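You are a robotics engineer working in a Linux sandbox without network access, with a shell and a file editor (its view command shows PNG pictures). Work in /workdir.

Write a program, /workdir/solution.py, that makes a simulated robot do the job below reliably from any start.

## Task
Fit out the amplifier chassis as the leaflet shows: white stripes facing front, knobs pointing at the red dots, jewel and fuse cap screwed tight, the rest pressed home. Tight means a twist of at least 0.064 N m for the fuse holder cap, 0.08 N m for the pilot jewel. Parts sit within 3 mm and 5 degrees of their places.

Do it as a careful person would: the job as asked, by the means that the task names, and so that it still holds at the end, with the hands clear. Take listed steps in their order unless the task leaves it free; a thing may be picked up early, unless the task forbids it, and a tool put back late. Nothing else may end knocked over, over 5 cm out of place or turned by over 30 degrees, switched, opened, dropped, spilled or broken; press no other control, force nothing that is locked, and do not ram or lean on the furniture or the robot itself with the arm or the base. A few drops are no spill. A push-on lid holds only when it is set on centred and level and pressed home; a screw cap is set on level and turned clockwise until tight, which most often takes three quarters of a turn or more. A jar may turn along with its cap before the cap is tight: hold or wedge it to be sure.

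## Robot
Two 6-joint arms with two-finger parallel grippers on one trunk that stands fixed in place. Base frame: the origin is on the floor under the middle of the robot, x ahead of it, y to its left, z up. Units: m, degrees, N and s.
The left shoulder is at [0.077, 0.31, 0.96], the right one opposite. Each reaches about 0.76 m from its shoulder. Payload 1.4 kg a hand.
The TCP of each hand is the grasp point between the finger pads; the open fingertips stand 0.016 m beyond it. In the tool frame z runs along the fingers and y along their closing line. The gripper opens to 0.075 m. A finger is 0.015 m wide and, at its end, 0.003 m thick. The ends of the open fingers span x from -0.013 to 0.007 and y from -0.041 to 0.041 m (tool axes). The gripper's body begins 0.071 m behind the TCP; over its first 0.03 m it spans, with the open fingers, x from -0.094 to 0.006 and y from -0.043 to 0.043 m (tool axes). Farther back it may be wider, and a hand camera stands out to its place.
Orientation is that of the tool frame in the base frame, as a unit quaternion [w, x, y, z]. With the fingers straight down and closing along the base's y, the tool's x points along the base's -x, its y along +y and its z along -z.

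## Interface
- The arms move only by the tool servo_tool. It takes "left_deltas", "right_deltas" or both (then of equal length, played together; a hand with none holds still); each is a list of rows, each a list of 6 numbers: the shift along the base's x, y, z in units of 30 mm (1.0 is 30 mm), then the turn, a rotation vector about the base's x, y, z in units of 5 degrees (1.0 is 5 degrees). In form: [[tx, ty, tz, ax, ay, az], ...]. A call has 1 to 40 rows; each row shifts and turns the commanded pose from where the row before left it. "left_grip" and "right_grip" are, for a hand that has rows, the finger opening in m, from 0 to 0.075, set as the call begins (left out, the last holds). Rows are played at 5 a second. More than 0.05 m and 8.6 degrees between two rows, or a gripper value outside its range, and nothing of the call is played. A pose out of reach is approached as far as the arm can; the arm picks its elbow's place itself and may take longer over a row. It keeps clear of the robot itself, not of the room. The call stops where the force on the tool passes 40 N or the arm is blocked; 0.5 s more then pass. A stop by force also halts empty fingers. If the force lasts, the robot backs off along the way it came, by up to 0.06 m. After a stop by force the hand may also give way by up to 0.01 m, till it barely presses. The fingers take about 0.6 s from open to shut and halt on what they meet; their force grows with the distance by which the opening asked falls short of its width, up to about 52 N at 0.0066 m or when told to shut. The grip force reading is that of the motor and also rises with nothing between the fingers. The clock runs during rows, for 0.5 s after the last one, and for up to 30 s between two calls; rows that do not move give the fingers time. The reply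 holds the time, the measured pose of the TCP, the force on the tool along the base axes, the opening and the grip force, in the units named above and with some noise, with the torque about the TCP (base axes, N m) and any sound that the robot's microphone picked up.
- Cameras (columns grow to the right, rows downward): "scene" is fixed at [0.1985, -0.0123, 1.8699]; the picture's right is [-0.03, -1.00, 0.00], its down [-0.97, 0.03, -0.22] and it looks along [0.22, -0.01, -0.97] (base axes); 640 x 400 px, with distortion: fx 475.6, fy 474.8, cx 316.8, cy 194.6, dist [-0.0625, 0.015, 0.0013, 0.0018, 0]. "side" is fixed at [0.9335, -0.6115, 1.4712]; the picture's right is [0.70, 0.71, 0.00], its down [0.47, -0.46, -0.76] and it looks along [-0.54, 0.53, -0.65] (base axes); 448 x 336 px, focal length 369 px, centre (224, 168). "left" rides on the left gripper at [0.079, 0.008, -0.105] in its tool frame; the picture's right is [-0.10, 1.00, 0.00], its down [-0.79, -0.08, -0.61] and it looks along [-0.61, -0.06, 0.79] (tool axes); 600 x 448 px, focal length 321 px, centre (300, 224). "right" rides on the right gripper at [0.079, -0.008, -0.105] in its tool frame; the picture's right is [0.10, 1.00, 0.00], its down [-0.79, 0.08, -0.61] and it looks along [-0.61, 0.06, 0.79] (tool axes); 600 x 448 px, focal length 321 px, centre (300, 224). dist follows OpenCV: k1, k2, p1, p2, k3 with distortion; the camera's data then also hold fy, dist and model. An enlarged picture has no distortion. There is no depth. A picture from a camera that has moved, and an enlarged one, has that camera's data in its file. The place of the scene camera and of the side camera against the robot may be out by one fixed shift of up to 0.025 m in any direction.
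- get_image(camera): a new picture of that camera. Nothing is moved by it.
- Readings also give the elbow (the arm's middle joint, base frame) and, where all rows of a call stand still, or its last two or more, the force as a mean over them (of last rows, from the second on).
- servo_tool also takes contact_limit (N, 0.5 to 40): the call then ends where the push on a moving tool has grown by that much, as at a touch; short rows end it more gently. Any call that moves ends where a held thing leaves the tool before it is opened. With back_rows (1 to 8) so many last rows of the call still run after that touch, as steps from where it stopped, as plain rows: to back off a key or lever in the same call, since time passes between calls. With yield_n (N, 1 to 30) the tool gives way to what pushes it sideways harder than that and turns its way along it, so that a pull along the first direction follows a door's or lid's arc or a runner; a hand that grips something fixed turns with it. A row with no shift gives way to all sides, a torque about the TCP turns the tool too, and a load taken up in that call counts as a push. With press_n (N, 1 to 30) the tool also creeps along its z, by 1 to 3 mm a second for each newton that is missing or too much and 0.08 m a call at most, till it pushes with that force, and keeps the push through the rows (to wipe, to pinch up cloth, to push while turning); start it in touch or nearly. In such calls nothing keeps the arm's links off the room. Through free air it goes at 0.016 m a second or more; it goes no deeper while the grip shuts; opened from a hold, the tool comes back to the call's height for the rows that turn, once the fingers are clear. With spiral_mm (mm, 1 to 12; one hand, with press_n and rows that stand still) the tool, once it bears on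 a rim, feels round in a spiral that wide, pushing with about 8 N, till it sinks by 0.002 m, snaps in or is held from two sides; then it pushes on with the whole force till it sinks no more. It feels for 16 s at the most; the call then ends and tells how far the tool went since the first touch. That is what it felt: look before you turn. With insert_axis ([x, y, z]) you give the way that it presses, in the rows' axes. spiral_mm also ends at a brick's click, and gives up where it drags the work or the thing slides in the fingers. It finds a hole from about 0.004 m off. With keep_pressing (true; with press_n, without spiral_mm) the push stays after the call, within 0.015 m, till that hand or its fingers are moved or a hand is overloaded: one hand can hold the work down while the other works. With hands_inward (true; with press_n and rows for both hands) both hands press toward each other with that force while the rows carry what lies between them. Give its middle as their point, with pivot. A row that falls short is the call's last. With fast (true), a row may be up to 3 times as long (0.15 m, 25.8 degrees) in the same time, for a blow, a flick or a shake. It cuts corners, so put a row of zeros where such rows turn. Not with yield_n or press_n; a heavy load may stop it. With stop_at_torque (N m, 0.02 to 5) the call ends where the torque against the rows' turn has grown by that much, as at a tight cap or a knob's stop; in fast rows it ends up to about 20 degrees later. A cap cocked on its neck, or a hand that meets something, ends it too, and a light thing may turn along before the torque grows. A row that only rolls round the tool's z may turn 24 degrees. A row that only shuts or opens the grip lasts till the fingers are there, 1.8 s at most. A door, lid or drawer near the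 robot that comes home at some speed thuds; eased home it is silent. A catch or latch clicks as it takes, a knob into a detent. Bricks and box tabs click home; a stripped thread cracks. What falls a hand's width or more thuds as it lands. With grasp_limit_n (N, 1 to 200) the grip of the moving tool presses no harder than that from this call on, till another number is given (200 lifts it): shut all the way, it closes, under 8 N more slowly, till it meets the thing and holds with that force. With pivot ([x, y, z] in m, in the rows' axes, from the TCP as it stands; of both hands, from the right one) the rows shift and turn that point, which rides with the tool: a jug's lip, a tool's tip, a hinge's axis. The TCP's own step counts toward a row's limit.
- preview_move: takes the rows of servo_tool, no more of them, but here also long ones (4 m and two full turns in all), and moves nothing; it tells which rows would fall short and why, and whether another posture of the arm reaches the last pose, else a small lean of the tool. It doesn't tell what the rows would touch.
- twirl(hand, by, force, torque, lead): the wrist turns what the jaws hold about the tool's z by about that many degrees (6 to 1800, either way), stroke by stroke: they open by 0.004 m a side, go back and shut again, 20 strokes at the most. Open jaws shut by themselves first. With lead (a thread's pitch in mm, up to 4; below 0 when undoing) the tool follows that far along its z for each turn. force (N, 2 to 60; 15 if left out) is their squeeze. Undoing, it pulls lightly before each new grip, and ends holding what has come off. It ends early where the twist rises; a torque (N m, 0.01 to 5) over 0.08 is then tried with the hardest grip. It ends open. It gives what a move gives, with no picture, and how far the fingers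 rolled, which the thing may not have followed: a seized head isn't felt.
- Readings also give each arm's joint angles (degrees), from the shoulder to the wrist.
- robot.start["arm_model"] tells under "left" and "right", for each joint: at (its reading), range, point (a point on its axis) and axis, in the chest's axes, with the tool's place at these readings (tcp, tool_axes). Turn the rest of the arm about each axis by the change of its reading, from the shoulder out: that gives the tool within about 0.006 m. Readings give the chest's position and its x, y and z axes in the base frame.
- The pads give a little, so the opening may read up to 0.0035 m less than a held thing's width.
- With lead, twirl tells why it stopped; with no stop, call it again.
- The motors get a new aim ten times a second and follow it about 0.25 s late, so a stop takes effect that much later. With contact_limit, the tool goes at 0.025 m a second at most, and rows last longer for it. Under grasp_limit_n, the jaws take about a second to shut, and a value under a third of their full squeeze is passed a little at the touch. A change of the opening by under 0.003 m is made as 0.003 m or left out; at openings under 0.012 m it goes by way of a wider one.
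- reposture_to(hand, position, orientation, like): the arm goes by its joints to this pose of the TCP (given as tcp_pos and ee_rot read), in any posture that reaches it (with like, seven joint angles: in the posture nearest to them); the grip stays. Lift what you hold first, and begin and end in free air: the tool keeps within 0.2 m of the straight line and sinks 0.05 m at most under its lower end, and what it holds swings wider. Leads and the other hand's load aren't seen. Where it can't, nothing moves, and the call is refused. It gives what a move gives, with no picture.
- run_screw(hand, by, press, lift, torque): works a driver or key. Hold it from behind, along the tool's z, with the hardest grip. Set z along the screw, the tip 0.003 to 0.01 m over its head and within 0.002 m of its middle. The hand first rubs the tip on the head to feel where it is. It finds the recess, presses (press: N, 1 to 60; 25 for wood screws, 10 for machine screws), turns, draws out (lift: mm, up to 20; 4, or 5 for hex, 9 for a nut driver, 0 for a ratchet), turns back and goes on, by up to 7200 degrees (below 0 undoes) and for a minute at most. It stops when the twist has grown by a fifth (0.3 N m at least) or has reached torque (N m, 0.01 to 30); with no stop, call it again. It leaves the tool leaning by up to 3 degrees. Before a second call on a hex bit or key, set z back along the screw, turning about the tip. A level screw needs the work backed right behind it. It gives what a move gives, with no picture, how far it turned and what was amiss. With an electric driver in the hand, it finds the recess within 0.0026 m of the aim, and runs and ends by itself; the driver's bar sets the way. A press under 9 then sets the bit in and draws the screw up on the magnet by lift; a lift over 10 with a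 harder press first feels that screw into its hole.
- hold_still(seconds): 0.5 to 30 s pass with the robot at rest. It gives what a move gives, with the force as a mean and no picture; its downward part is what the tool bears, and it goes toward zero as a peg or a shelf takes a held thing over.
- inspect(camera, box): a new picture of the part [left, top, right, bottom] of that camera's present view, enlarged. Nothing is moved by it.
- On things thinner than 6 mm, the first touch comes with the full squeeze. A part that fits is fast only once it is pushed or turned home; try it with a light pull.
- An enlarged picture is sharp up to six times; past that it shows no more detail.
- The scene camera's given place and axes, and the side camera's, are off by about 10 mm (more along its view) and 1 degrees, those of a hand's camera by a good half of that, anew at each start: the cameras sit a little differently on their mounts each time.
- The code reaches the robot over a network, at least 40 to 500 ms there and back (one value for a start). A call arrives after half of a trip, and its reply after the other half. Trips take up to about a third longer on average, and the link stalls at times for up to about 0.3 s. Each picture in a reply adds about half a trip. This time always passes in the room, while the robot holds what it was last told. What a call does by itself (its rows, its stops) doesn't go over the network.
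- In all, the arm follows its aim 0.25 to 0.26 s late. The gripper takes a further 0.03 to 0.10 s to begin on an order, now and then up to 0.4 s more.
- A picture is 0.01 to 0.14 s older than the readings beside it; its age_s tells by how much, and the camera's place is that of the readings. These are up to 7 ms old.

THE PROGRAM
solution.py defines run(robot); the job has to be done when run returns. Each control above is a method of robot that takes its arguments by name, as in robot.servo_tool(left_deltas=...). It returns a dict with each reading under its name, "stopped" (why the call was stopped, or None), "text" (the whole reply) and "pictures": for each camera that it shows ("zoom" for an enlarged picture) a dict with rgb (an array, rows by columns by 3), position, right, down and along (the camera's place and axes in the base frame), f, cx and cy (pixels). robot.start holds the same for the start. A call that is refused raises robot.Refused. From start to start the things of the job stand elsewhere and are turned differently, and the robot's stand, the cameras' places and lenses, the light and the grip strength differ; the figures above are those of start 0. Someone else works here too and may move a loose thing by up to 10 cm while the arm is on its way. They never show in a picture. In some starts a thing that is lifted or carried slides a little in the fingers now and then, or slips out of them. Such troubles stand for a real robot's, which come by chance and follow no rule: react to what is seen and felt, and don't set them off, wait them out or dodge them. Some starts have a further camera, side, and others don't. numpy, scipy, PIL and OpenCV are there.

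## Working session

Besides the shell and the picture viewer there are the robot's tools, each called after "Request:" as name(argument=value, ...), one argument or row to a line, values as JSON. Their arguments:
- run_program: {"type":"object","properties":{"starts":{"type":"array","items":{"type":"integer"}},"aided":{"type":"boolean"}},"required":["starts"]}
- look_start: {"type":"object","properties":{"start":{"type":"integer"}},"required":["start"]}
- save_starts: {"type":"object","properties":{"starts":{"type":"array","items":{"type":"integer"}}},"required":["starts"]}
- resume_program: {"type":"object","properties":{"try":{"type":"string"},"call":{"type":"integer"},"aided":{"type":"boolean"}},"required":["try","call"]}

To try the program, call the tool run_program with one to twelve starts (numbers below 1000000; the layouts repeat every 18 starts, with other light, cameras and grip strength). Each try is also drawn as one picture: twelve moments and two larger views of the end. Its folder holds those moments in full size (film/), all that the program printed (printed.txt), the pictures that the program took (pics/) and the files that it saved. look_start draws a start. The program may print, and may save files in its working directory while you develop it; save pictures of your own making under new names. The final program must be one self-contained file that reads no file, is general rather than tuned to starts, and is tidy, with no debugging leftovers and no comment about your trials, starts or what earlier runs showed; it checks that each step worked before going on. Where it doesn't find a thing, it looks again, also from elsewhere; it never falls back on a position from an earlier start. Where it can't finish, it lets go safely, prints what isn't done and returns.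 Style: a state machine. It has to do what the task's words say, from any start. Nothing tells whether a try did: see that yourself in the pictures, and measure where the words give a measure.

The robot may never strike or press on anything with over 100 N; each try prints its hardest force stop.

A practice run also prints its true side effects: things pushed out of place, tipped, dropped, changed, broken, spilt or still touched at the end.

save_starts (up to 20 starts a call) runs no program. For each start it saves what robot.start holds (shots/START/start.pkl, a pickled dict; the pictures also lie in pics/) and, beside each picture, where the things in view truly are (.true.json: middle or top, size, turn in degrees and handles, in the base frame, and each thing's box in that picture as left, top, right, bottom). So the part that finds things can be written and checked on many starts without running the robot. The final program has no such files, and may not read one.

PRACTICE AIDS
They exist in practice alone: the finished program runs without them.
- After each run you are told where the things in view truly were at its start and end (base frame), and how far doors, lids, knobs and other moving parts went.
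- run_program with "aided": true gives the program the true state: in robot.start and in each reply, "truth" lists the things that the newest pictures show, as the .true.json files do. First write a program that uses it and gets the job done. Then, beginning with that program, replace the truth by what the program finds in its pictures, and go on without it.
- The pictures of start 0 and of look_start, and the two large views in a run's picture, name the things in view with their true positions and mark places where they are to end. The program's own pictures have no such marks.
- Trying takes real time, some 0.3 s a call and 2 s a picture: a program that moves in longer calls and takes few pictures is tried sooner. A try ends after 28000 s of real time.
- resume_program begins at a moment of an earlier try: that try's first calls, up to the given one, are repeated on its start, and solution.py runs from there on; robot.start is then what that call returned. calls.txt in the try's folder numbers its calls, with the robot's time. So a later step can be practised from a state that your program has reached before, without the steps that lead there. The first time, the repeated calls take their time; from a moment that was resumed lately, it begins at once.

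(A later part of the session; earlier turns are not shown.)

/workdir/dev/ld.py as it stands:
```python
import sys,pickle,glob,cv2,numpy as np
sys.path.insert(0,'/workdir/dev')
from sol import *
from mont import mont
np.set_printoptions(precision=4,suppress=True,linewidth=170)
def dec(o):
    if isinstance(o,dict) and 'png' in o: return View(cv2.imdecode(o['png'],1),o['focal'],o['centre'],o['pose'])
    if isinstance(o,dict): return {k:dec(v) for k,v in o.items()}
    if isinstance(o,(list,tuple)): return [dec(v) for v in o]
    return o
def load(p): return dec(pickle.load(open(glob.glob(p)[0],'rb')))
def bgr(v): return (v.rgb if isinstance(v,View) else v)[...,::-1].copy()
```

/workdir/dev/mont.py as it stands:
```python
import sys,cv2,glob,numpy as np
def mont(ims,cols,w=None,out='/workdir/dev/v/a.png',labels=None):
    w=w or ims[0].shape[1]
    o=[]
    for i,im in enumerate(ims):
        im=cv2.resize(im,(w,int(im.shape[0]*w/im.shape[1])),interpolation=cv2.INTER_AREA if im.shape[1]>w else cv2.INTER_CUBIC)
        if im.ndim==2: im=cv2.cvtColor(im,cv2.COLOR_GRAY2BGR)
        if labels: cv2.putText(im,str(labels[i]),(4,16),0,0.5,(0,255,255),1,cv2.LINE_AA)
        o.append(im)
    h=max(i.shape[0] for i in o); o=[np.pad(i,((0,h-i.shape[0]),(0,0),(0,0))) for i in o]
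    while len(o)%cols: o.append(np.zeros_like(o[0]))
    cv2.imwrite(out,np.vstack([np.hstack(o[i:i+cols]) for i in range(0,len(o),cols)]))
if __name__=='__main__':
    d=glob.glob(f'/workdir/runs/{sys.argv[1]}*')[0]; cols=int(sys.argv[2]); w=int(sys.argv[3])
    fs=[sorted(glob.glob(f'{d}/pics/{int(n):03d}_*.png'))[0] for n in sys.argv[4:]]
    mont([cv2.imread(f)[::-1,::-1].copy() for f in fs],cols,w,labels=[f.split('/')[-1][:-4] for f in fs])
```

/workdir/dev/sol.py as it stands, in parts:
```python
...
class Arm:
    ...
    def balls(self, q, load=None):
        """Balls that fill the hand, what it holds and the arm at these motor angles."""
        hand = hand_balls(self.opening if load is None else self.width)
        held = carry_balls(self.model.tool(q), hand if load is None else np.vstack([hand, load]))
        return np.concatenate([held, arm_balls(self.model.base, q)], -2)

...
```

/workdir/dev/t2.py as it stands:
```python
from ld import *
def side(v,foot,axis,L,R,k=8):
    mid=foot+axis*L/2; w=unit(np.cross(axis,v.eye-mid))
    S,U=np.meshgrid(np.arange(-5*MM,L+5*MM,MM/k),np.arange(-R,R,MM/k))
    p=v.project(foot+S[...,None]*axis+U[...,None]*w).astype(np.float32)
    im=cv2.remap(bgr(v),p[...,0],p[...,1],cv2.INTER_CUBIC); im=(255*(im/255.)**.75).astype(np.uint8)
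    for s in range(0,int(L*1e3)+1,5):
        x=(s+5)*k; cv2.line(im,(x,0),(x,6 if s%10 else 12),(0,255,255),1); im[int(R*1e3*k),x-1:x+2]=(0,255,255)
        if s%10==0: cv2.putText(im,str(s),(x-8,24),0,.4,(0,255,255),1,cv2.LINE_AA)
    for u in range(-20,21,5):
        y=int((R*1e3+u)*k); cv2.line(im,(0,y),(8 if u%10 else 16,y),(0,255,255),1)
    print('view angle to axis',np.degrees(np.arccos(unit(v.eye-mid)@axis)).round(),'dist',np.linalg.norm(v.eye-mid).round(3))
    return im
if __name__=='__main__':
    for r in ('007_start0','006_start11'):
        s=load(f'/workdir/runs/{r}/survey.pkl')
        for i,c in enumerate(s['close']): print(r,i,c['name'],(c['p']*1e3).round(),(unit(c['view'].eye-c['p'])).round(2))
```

View /workdir/dev/v/a.png

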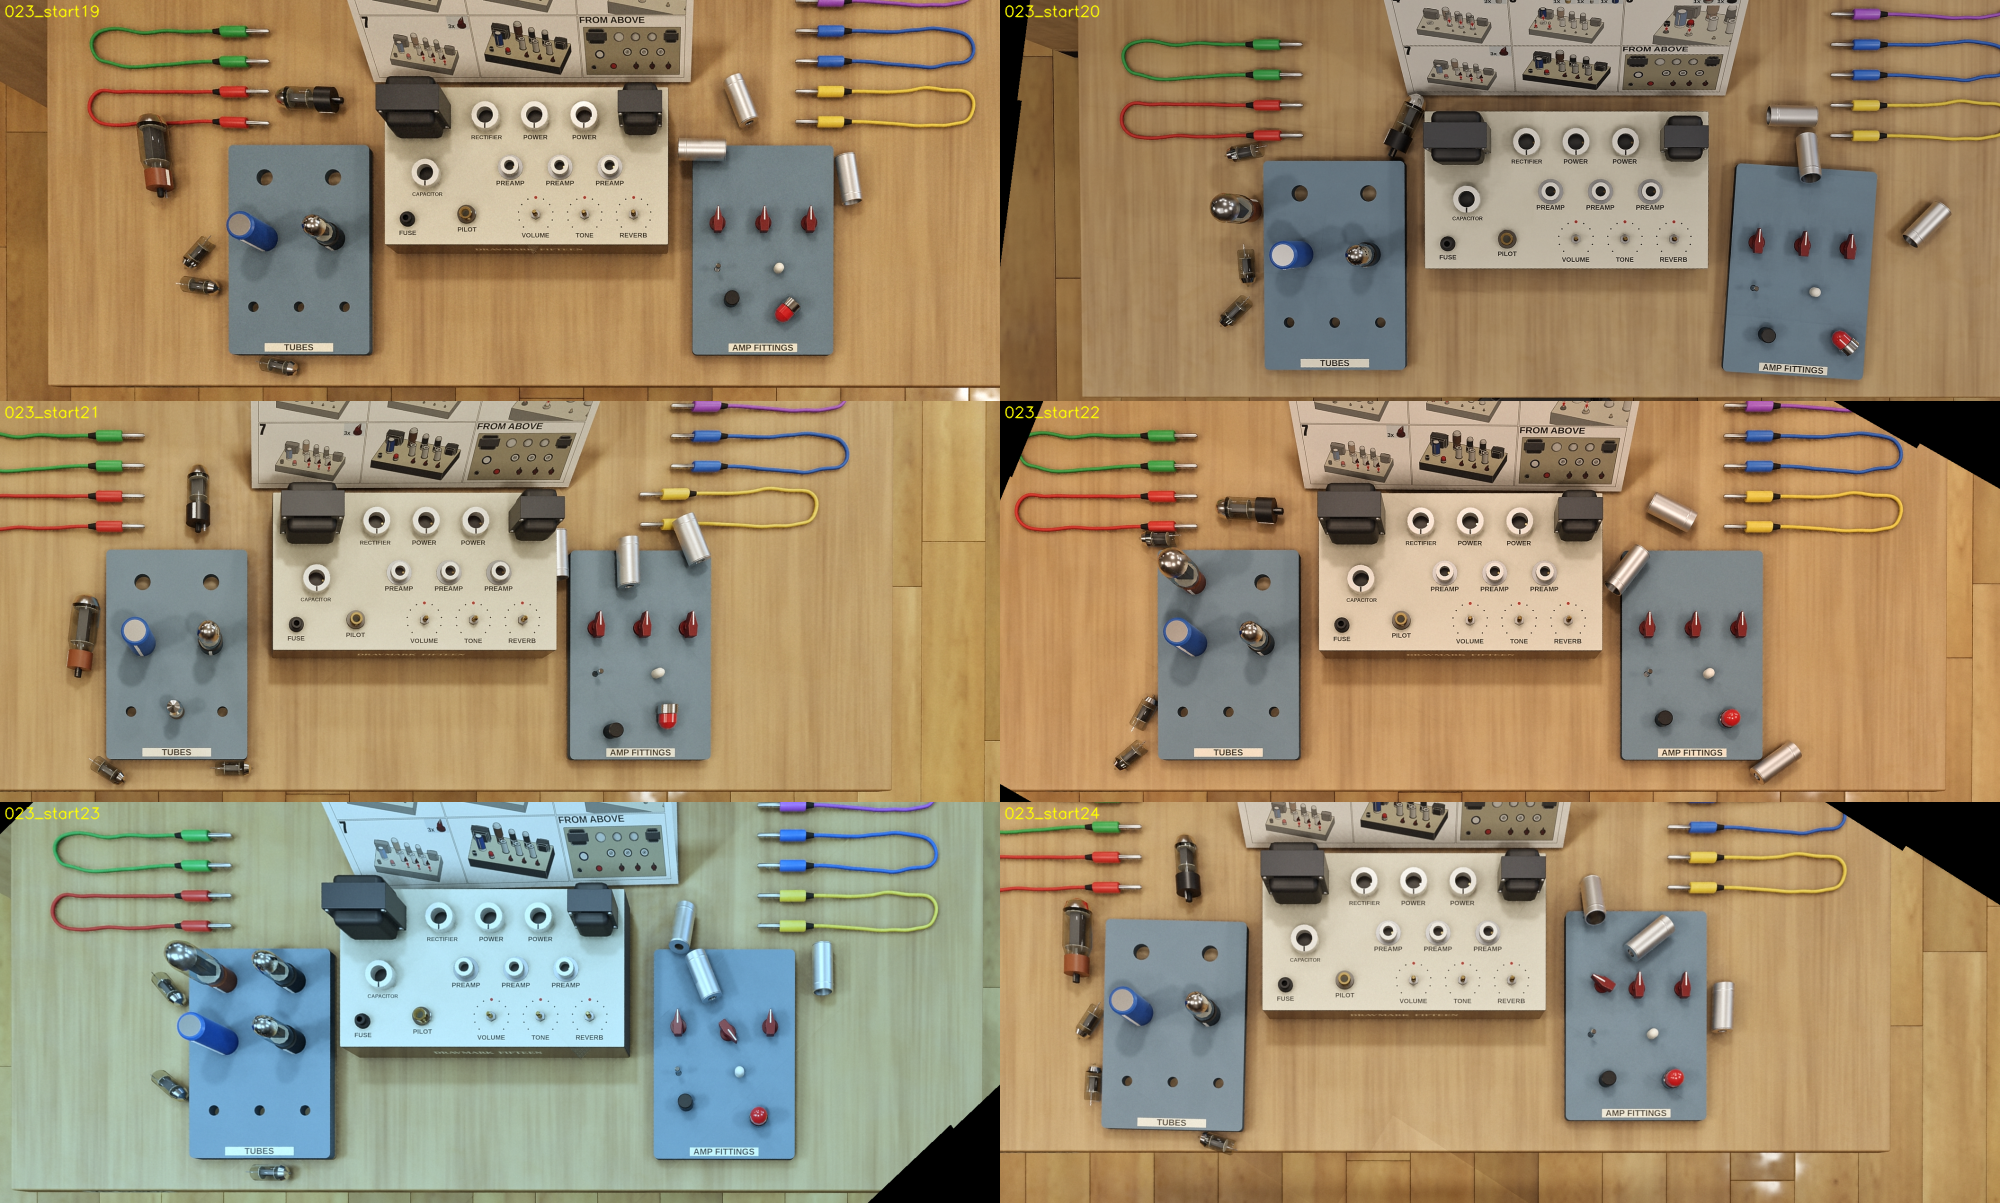

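View /workdir/dev/v/b.png

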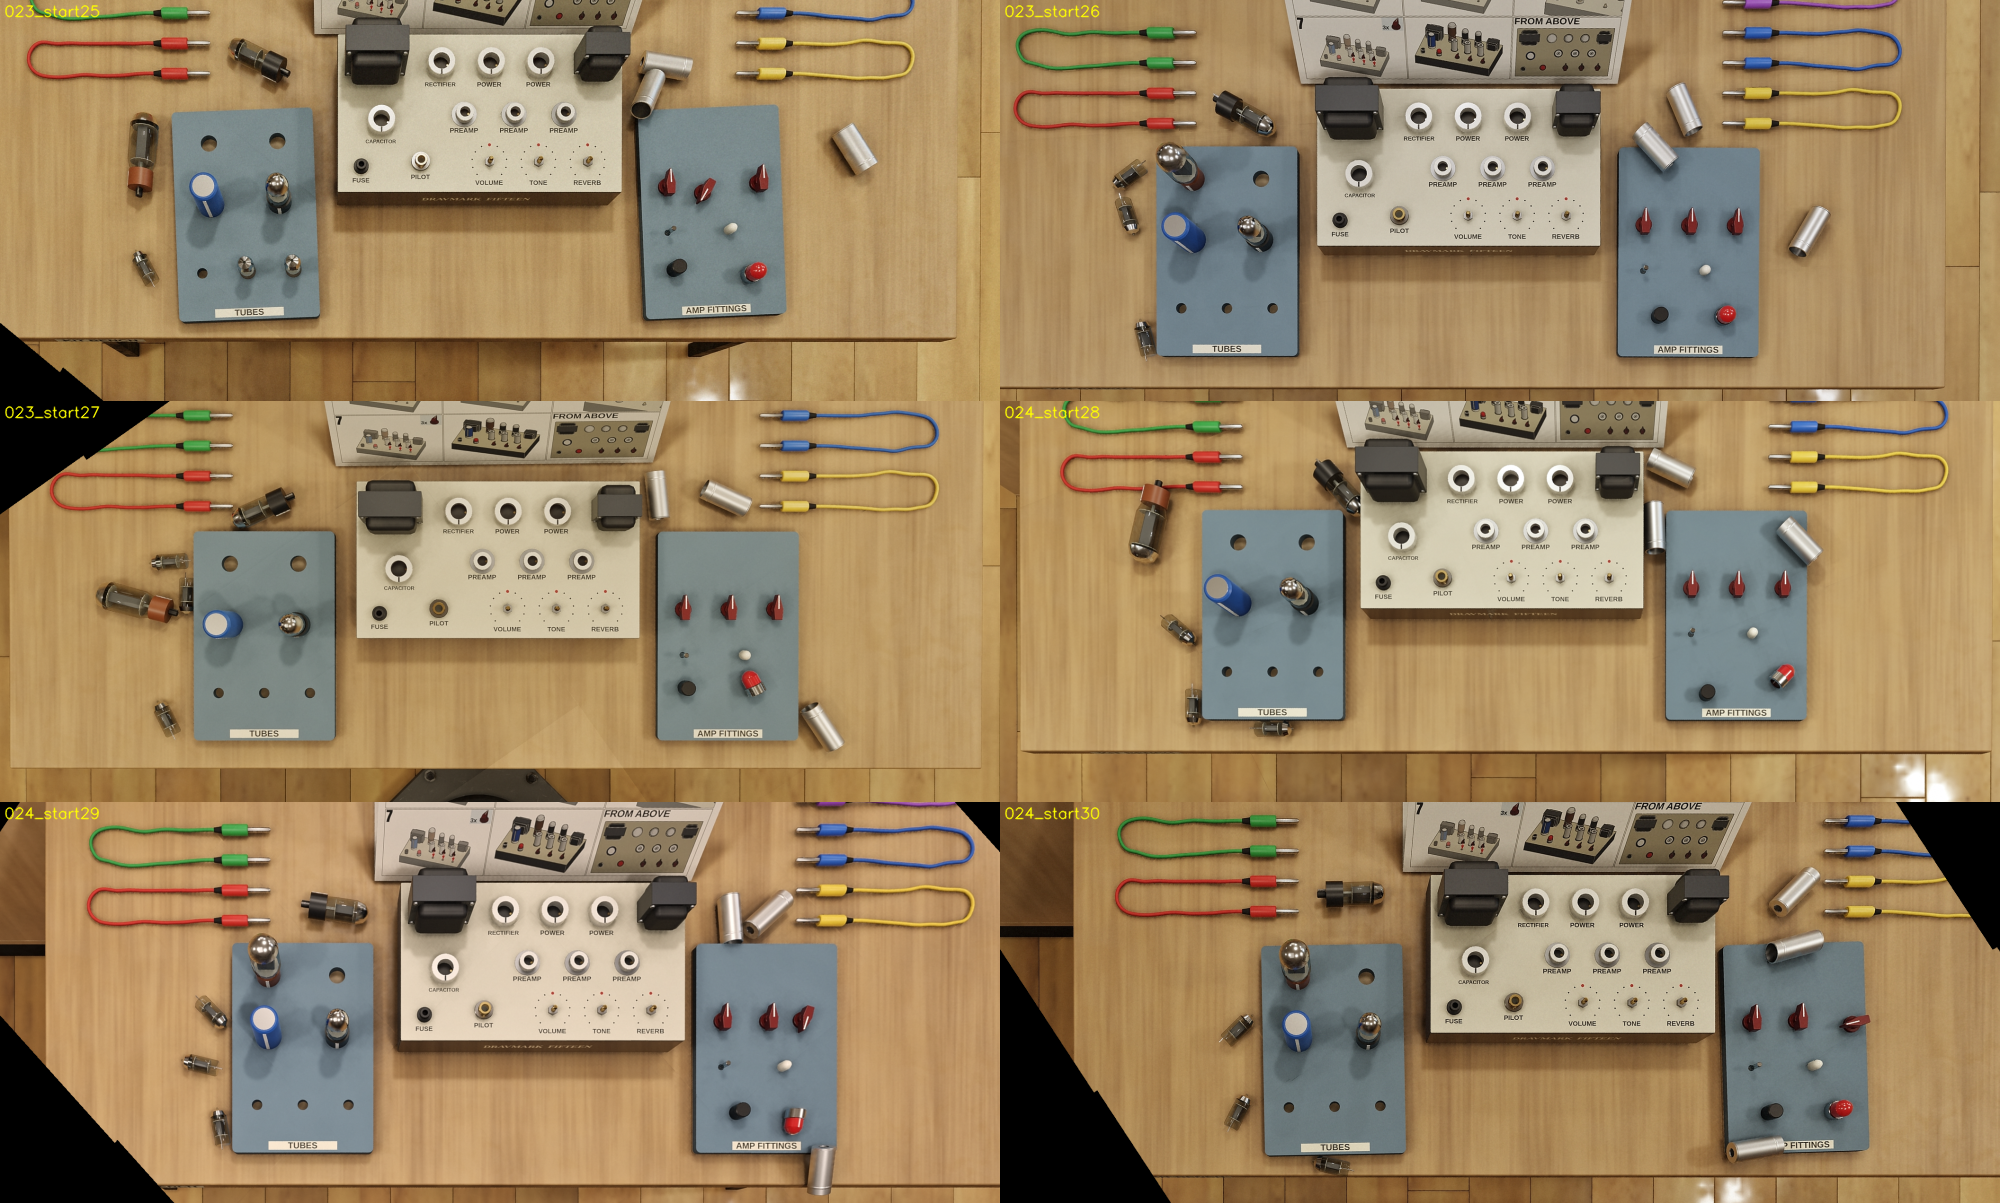

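View /workdir/dev/v/c.png

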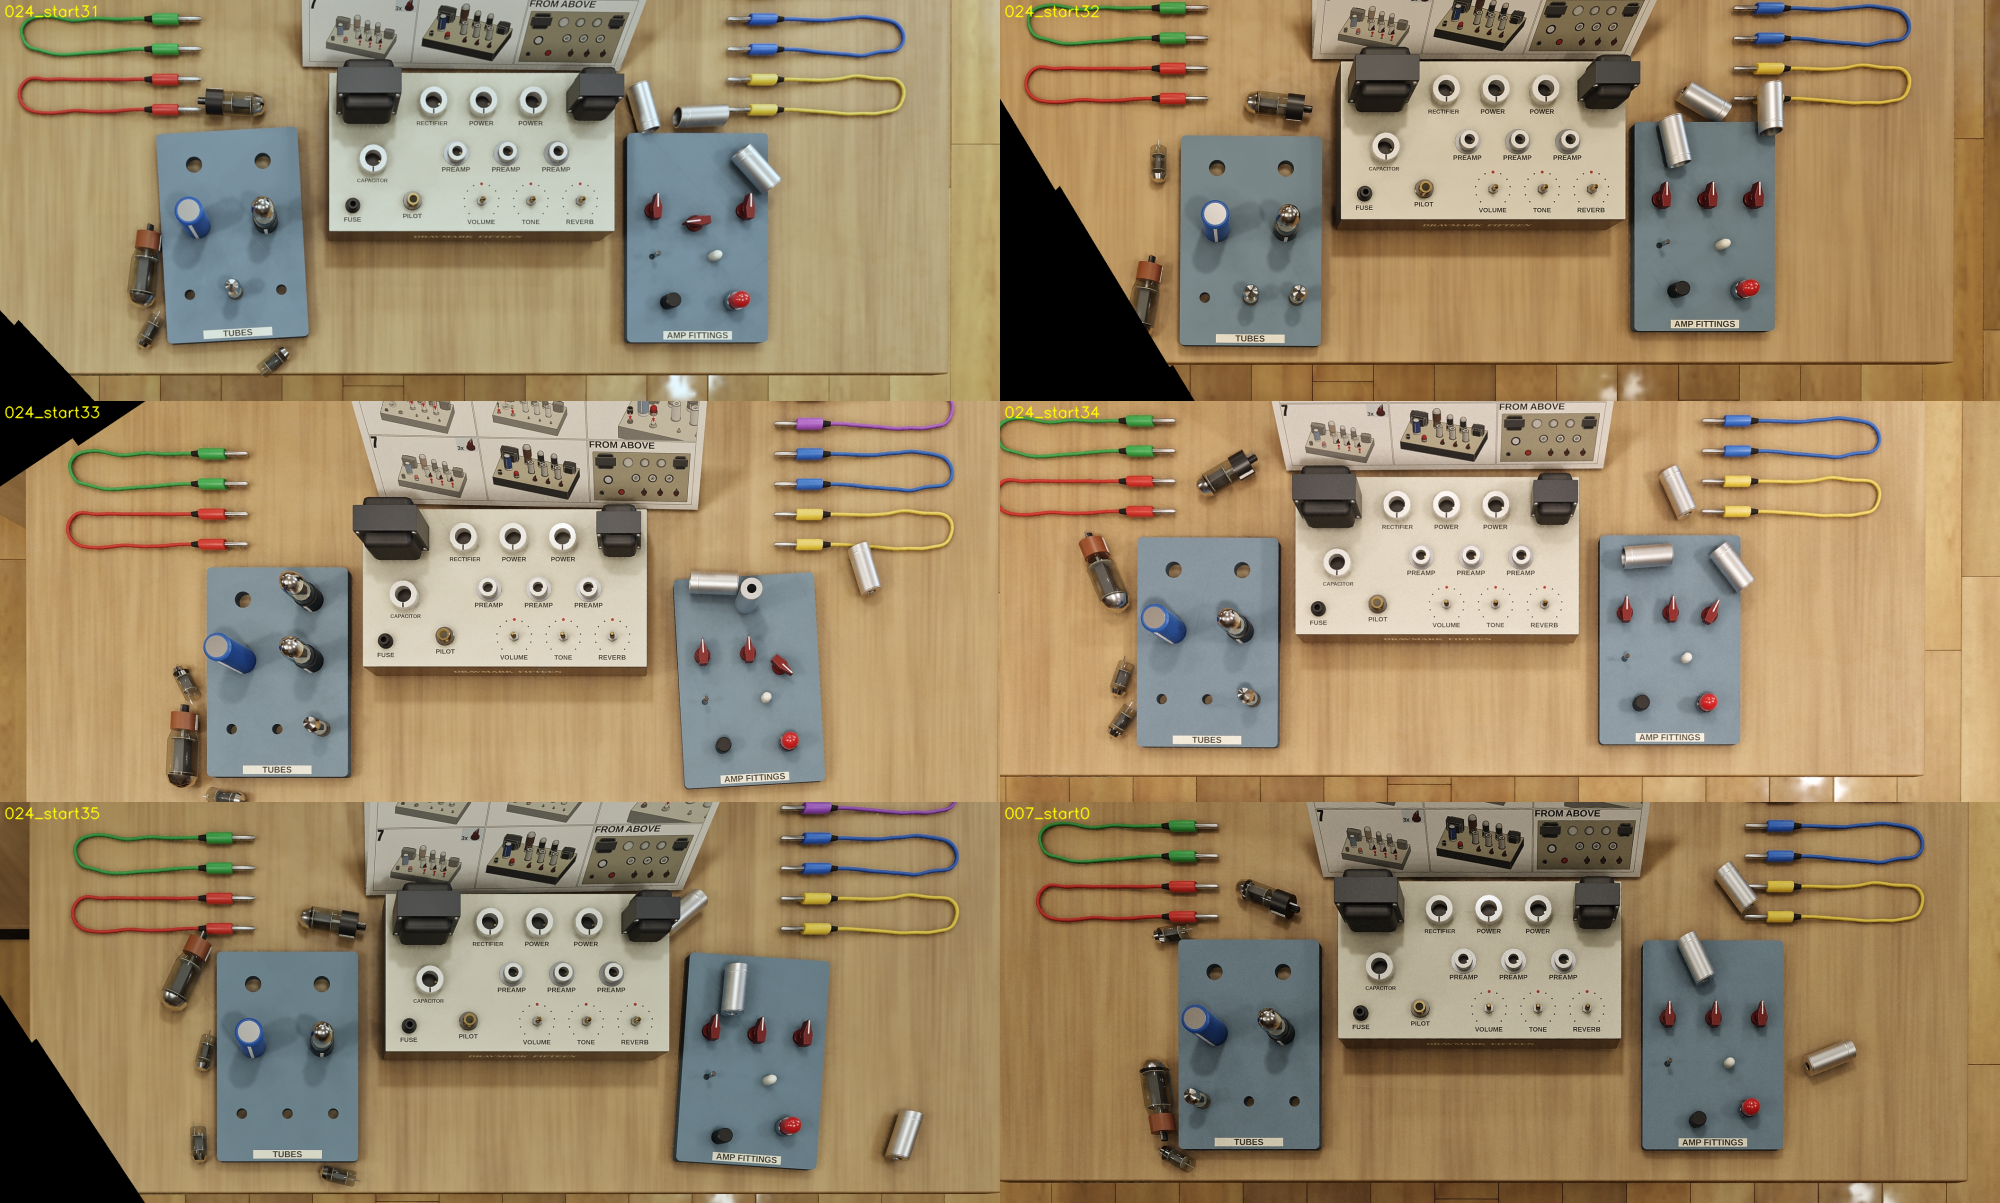

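```bash
cd /workdir/dev
python3 -c "
from ld import *
for f in sorted(glob.glob('/workdir/runs/*/shots.pkl')):
    s=load(f); print(f.split('/')[-2],[(i,c['name']) for i,c in enumerate(s)])
s=[c for r in ('017','019','021') for c in load('/workdir/runs/'+r+'*/shots.pkl') if c['name']=='held']
mont([bgr(c['view'])[::-1,::-1].copy() for c in s],4,420)
"
```

```text
008_start0 [(0, 'open'), (1, 'held'), (2, 'hover'), (3, 'obs'), (4, 'obs2'), (5, 'obs3'), (6, 'obs4')]
010_start0 [(0, 'in'), (1, 'F3'), (2, 'F6'), (3, 'F9'), (4, 'F12'), (5, 'relaxed'), (6, 'pull')]
011_start0 [(0, 'F10'), (1, 'pull'), (2, 'F12'), (3, 'pull'), (4, 'F14'), (5, 'pull'), (6, 'F16'), (7, 'pull'), (8, 'F18'), (9, 'pull'), (10, 'F20'), (11, 'pull'), (12, 'F23'), (13, 'pull')]
012_start0 [(0, 'end')]
014_start0 [(0, 'held'), (1, 'hover'), (2, 'in'), (3, 'done'), (4, 'held'), (5, 'hover'), (6, 'in'), (7, 'done'), (8, 'held'), (9, 'hover'), (10, 'in'), (11, 'done'), (12, 'held'), (13, 'hover'), (14, 'in'), (15, 'done')]
016_start0 [(0, 'held'), (1, 'held')]
017_start0 [(0, 'pre home'), (1, 'held'), (2, 'cap hover'), (3, 'cap try'), (4, 'cap in'), (5, 'cap pressed'), (6, 'cap turned'), (7, 'cap pressed')]
018_start0 [(0, 'held'), (1, 'cap pressed'), (2, 'cap pressed')]
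019_start0 [(0, 'held'), (1, 'held'), (2, 'held'), (3, 'hover'), (4, 'in'), (5, 'pressed'), (6, 'left'), (7, 'held'), (8, 'hover'), (9, 'in'), (10, 'pressed'), (11, 'left'), (12, 'held'), (13, 'hover'), (14, 'in'), (15, 'pressed'), (16, 'left')]
021_start0 [(0, 'fuse regrip'), (1, 'fuse pressed'), (2, 'held'), (3, 'hover'), (4, 'in'), (5, 'pressed'), (6, 'left'), (7, 'held'), (8, 'held'), (9, 'held'), (10, 'in'), (11, 'left'), (12, 'held'), (13, 'in'), (14, 'left')]
022_start0 [(0, 'held'), (1, 'fuse'), (2, 'held'), (3, 'held'), (4, 'held'), (5, 'held')]
```

View /workdir/dev/v/a.png

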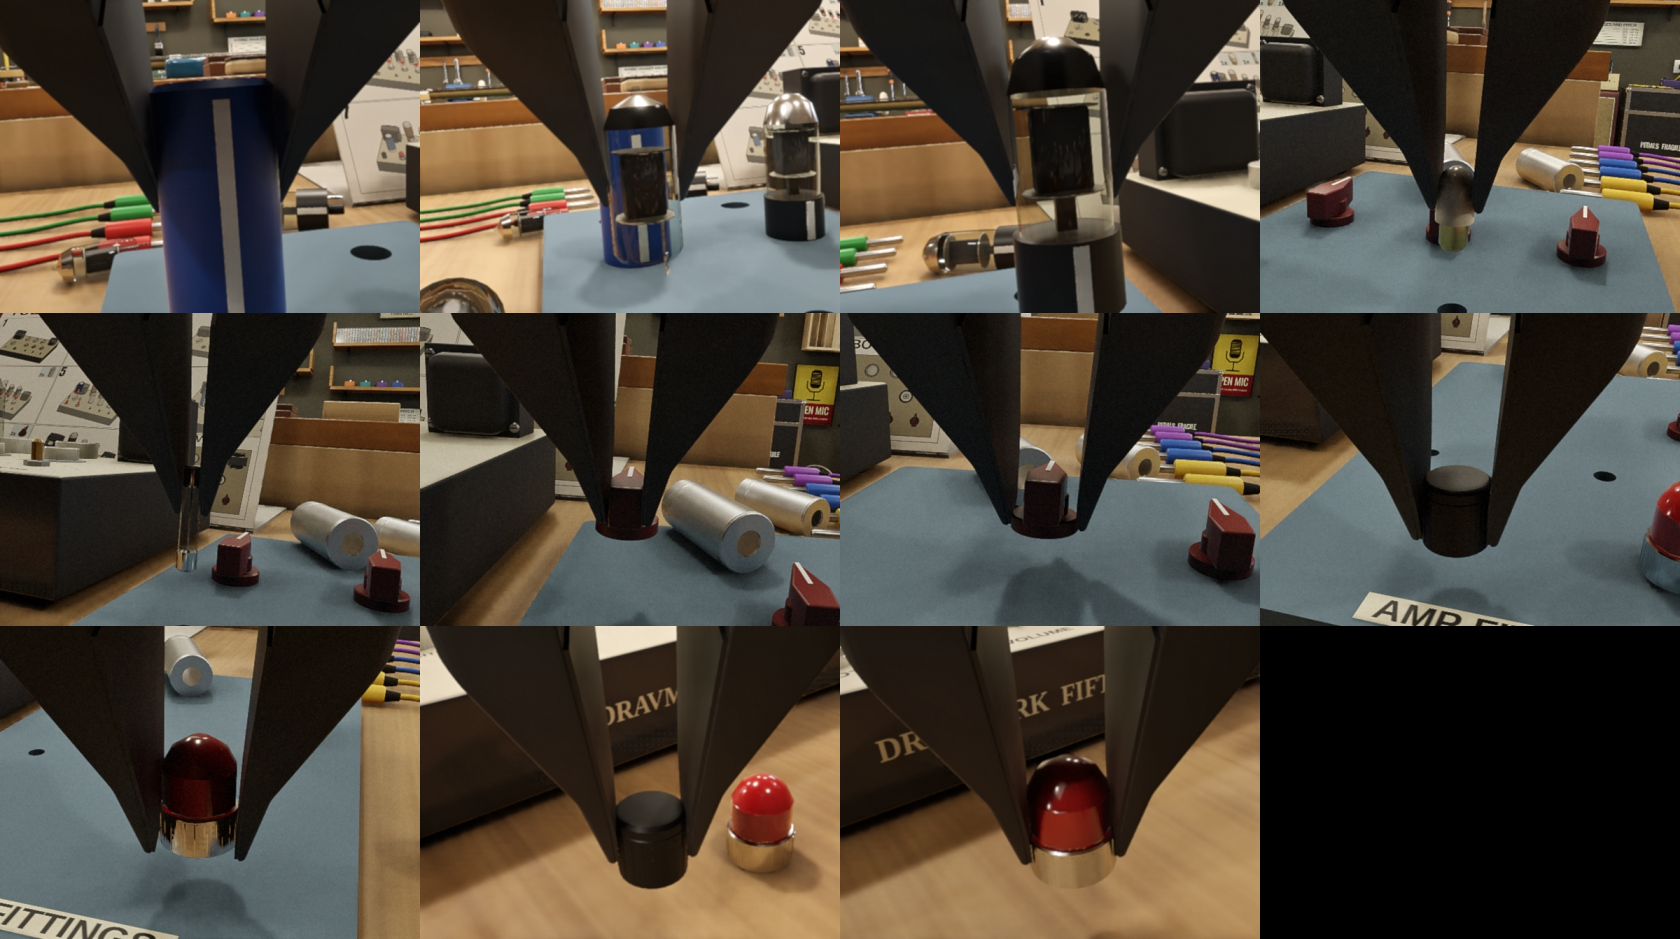

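```bash
cd /workdir/dev && cat > t3.py <<'E'
from t2 import *
def survey(n): return load(f'/workdir/runs/0[02][347]_start{n}/survey.pkl')
if __name__=='__main__':
    ims=[]
    for n,name in ((21,'rect'),(24,'rect'),(21,'power'),(22,'power'),(32,'preamp'),(19,'shield'),(21,'jewel'),(24,'shield')):
        s=survey(n)
        for c,t in zip(s['close'],s['truth']):
            if name in c['name'] and t['tilt']>60:
                ims.append(bgr(c['view'])); print(n,c['name'],(c['p']*1e3).round(),t['yaw'],t['tilt']); break
    mont(ims,3,640)
E
python3 t3.py
```

```text
21 rectifier tube [-73. 437. -39.] 173.0 90
24 rectifier tube [  0. 383. -39.] 179.0 90
21 power tube [109. 286. -42.] -90.0 92
22 power tube [ 95. 255. -42.] 169.0 92
32 preamp tube [-12. 407. -47.] 179.0 90
19 tube shield [ 100. -255.  -43.] -159.0 90
21 pilot jewel [-180. -326.  -30.] -107.0 95
24 tube shield [  51. -292.  -31.] -1.0 116
```

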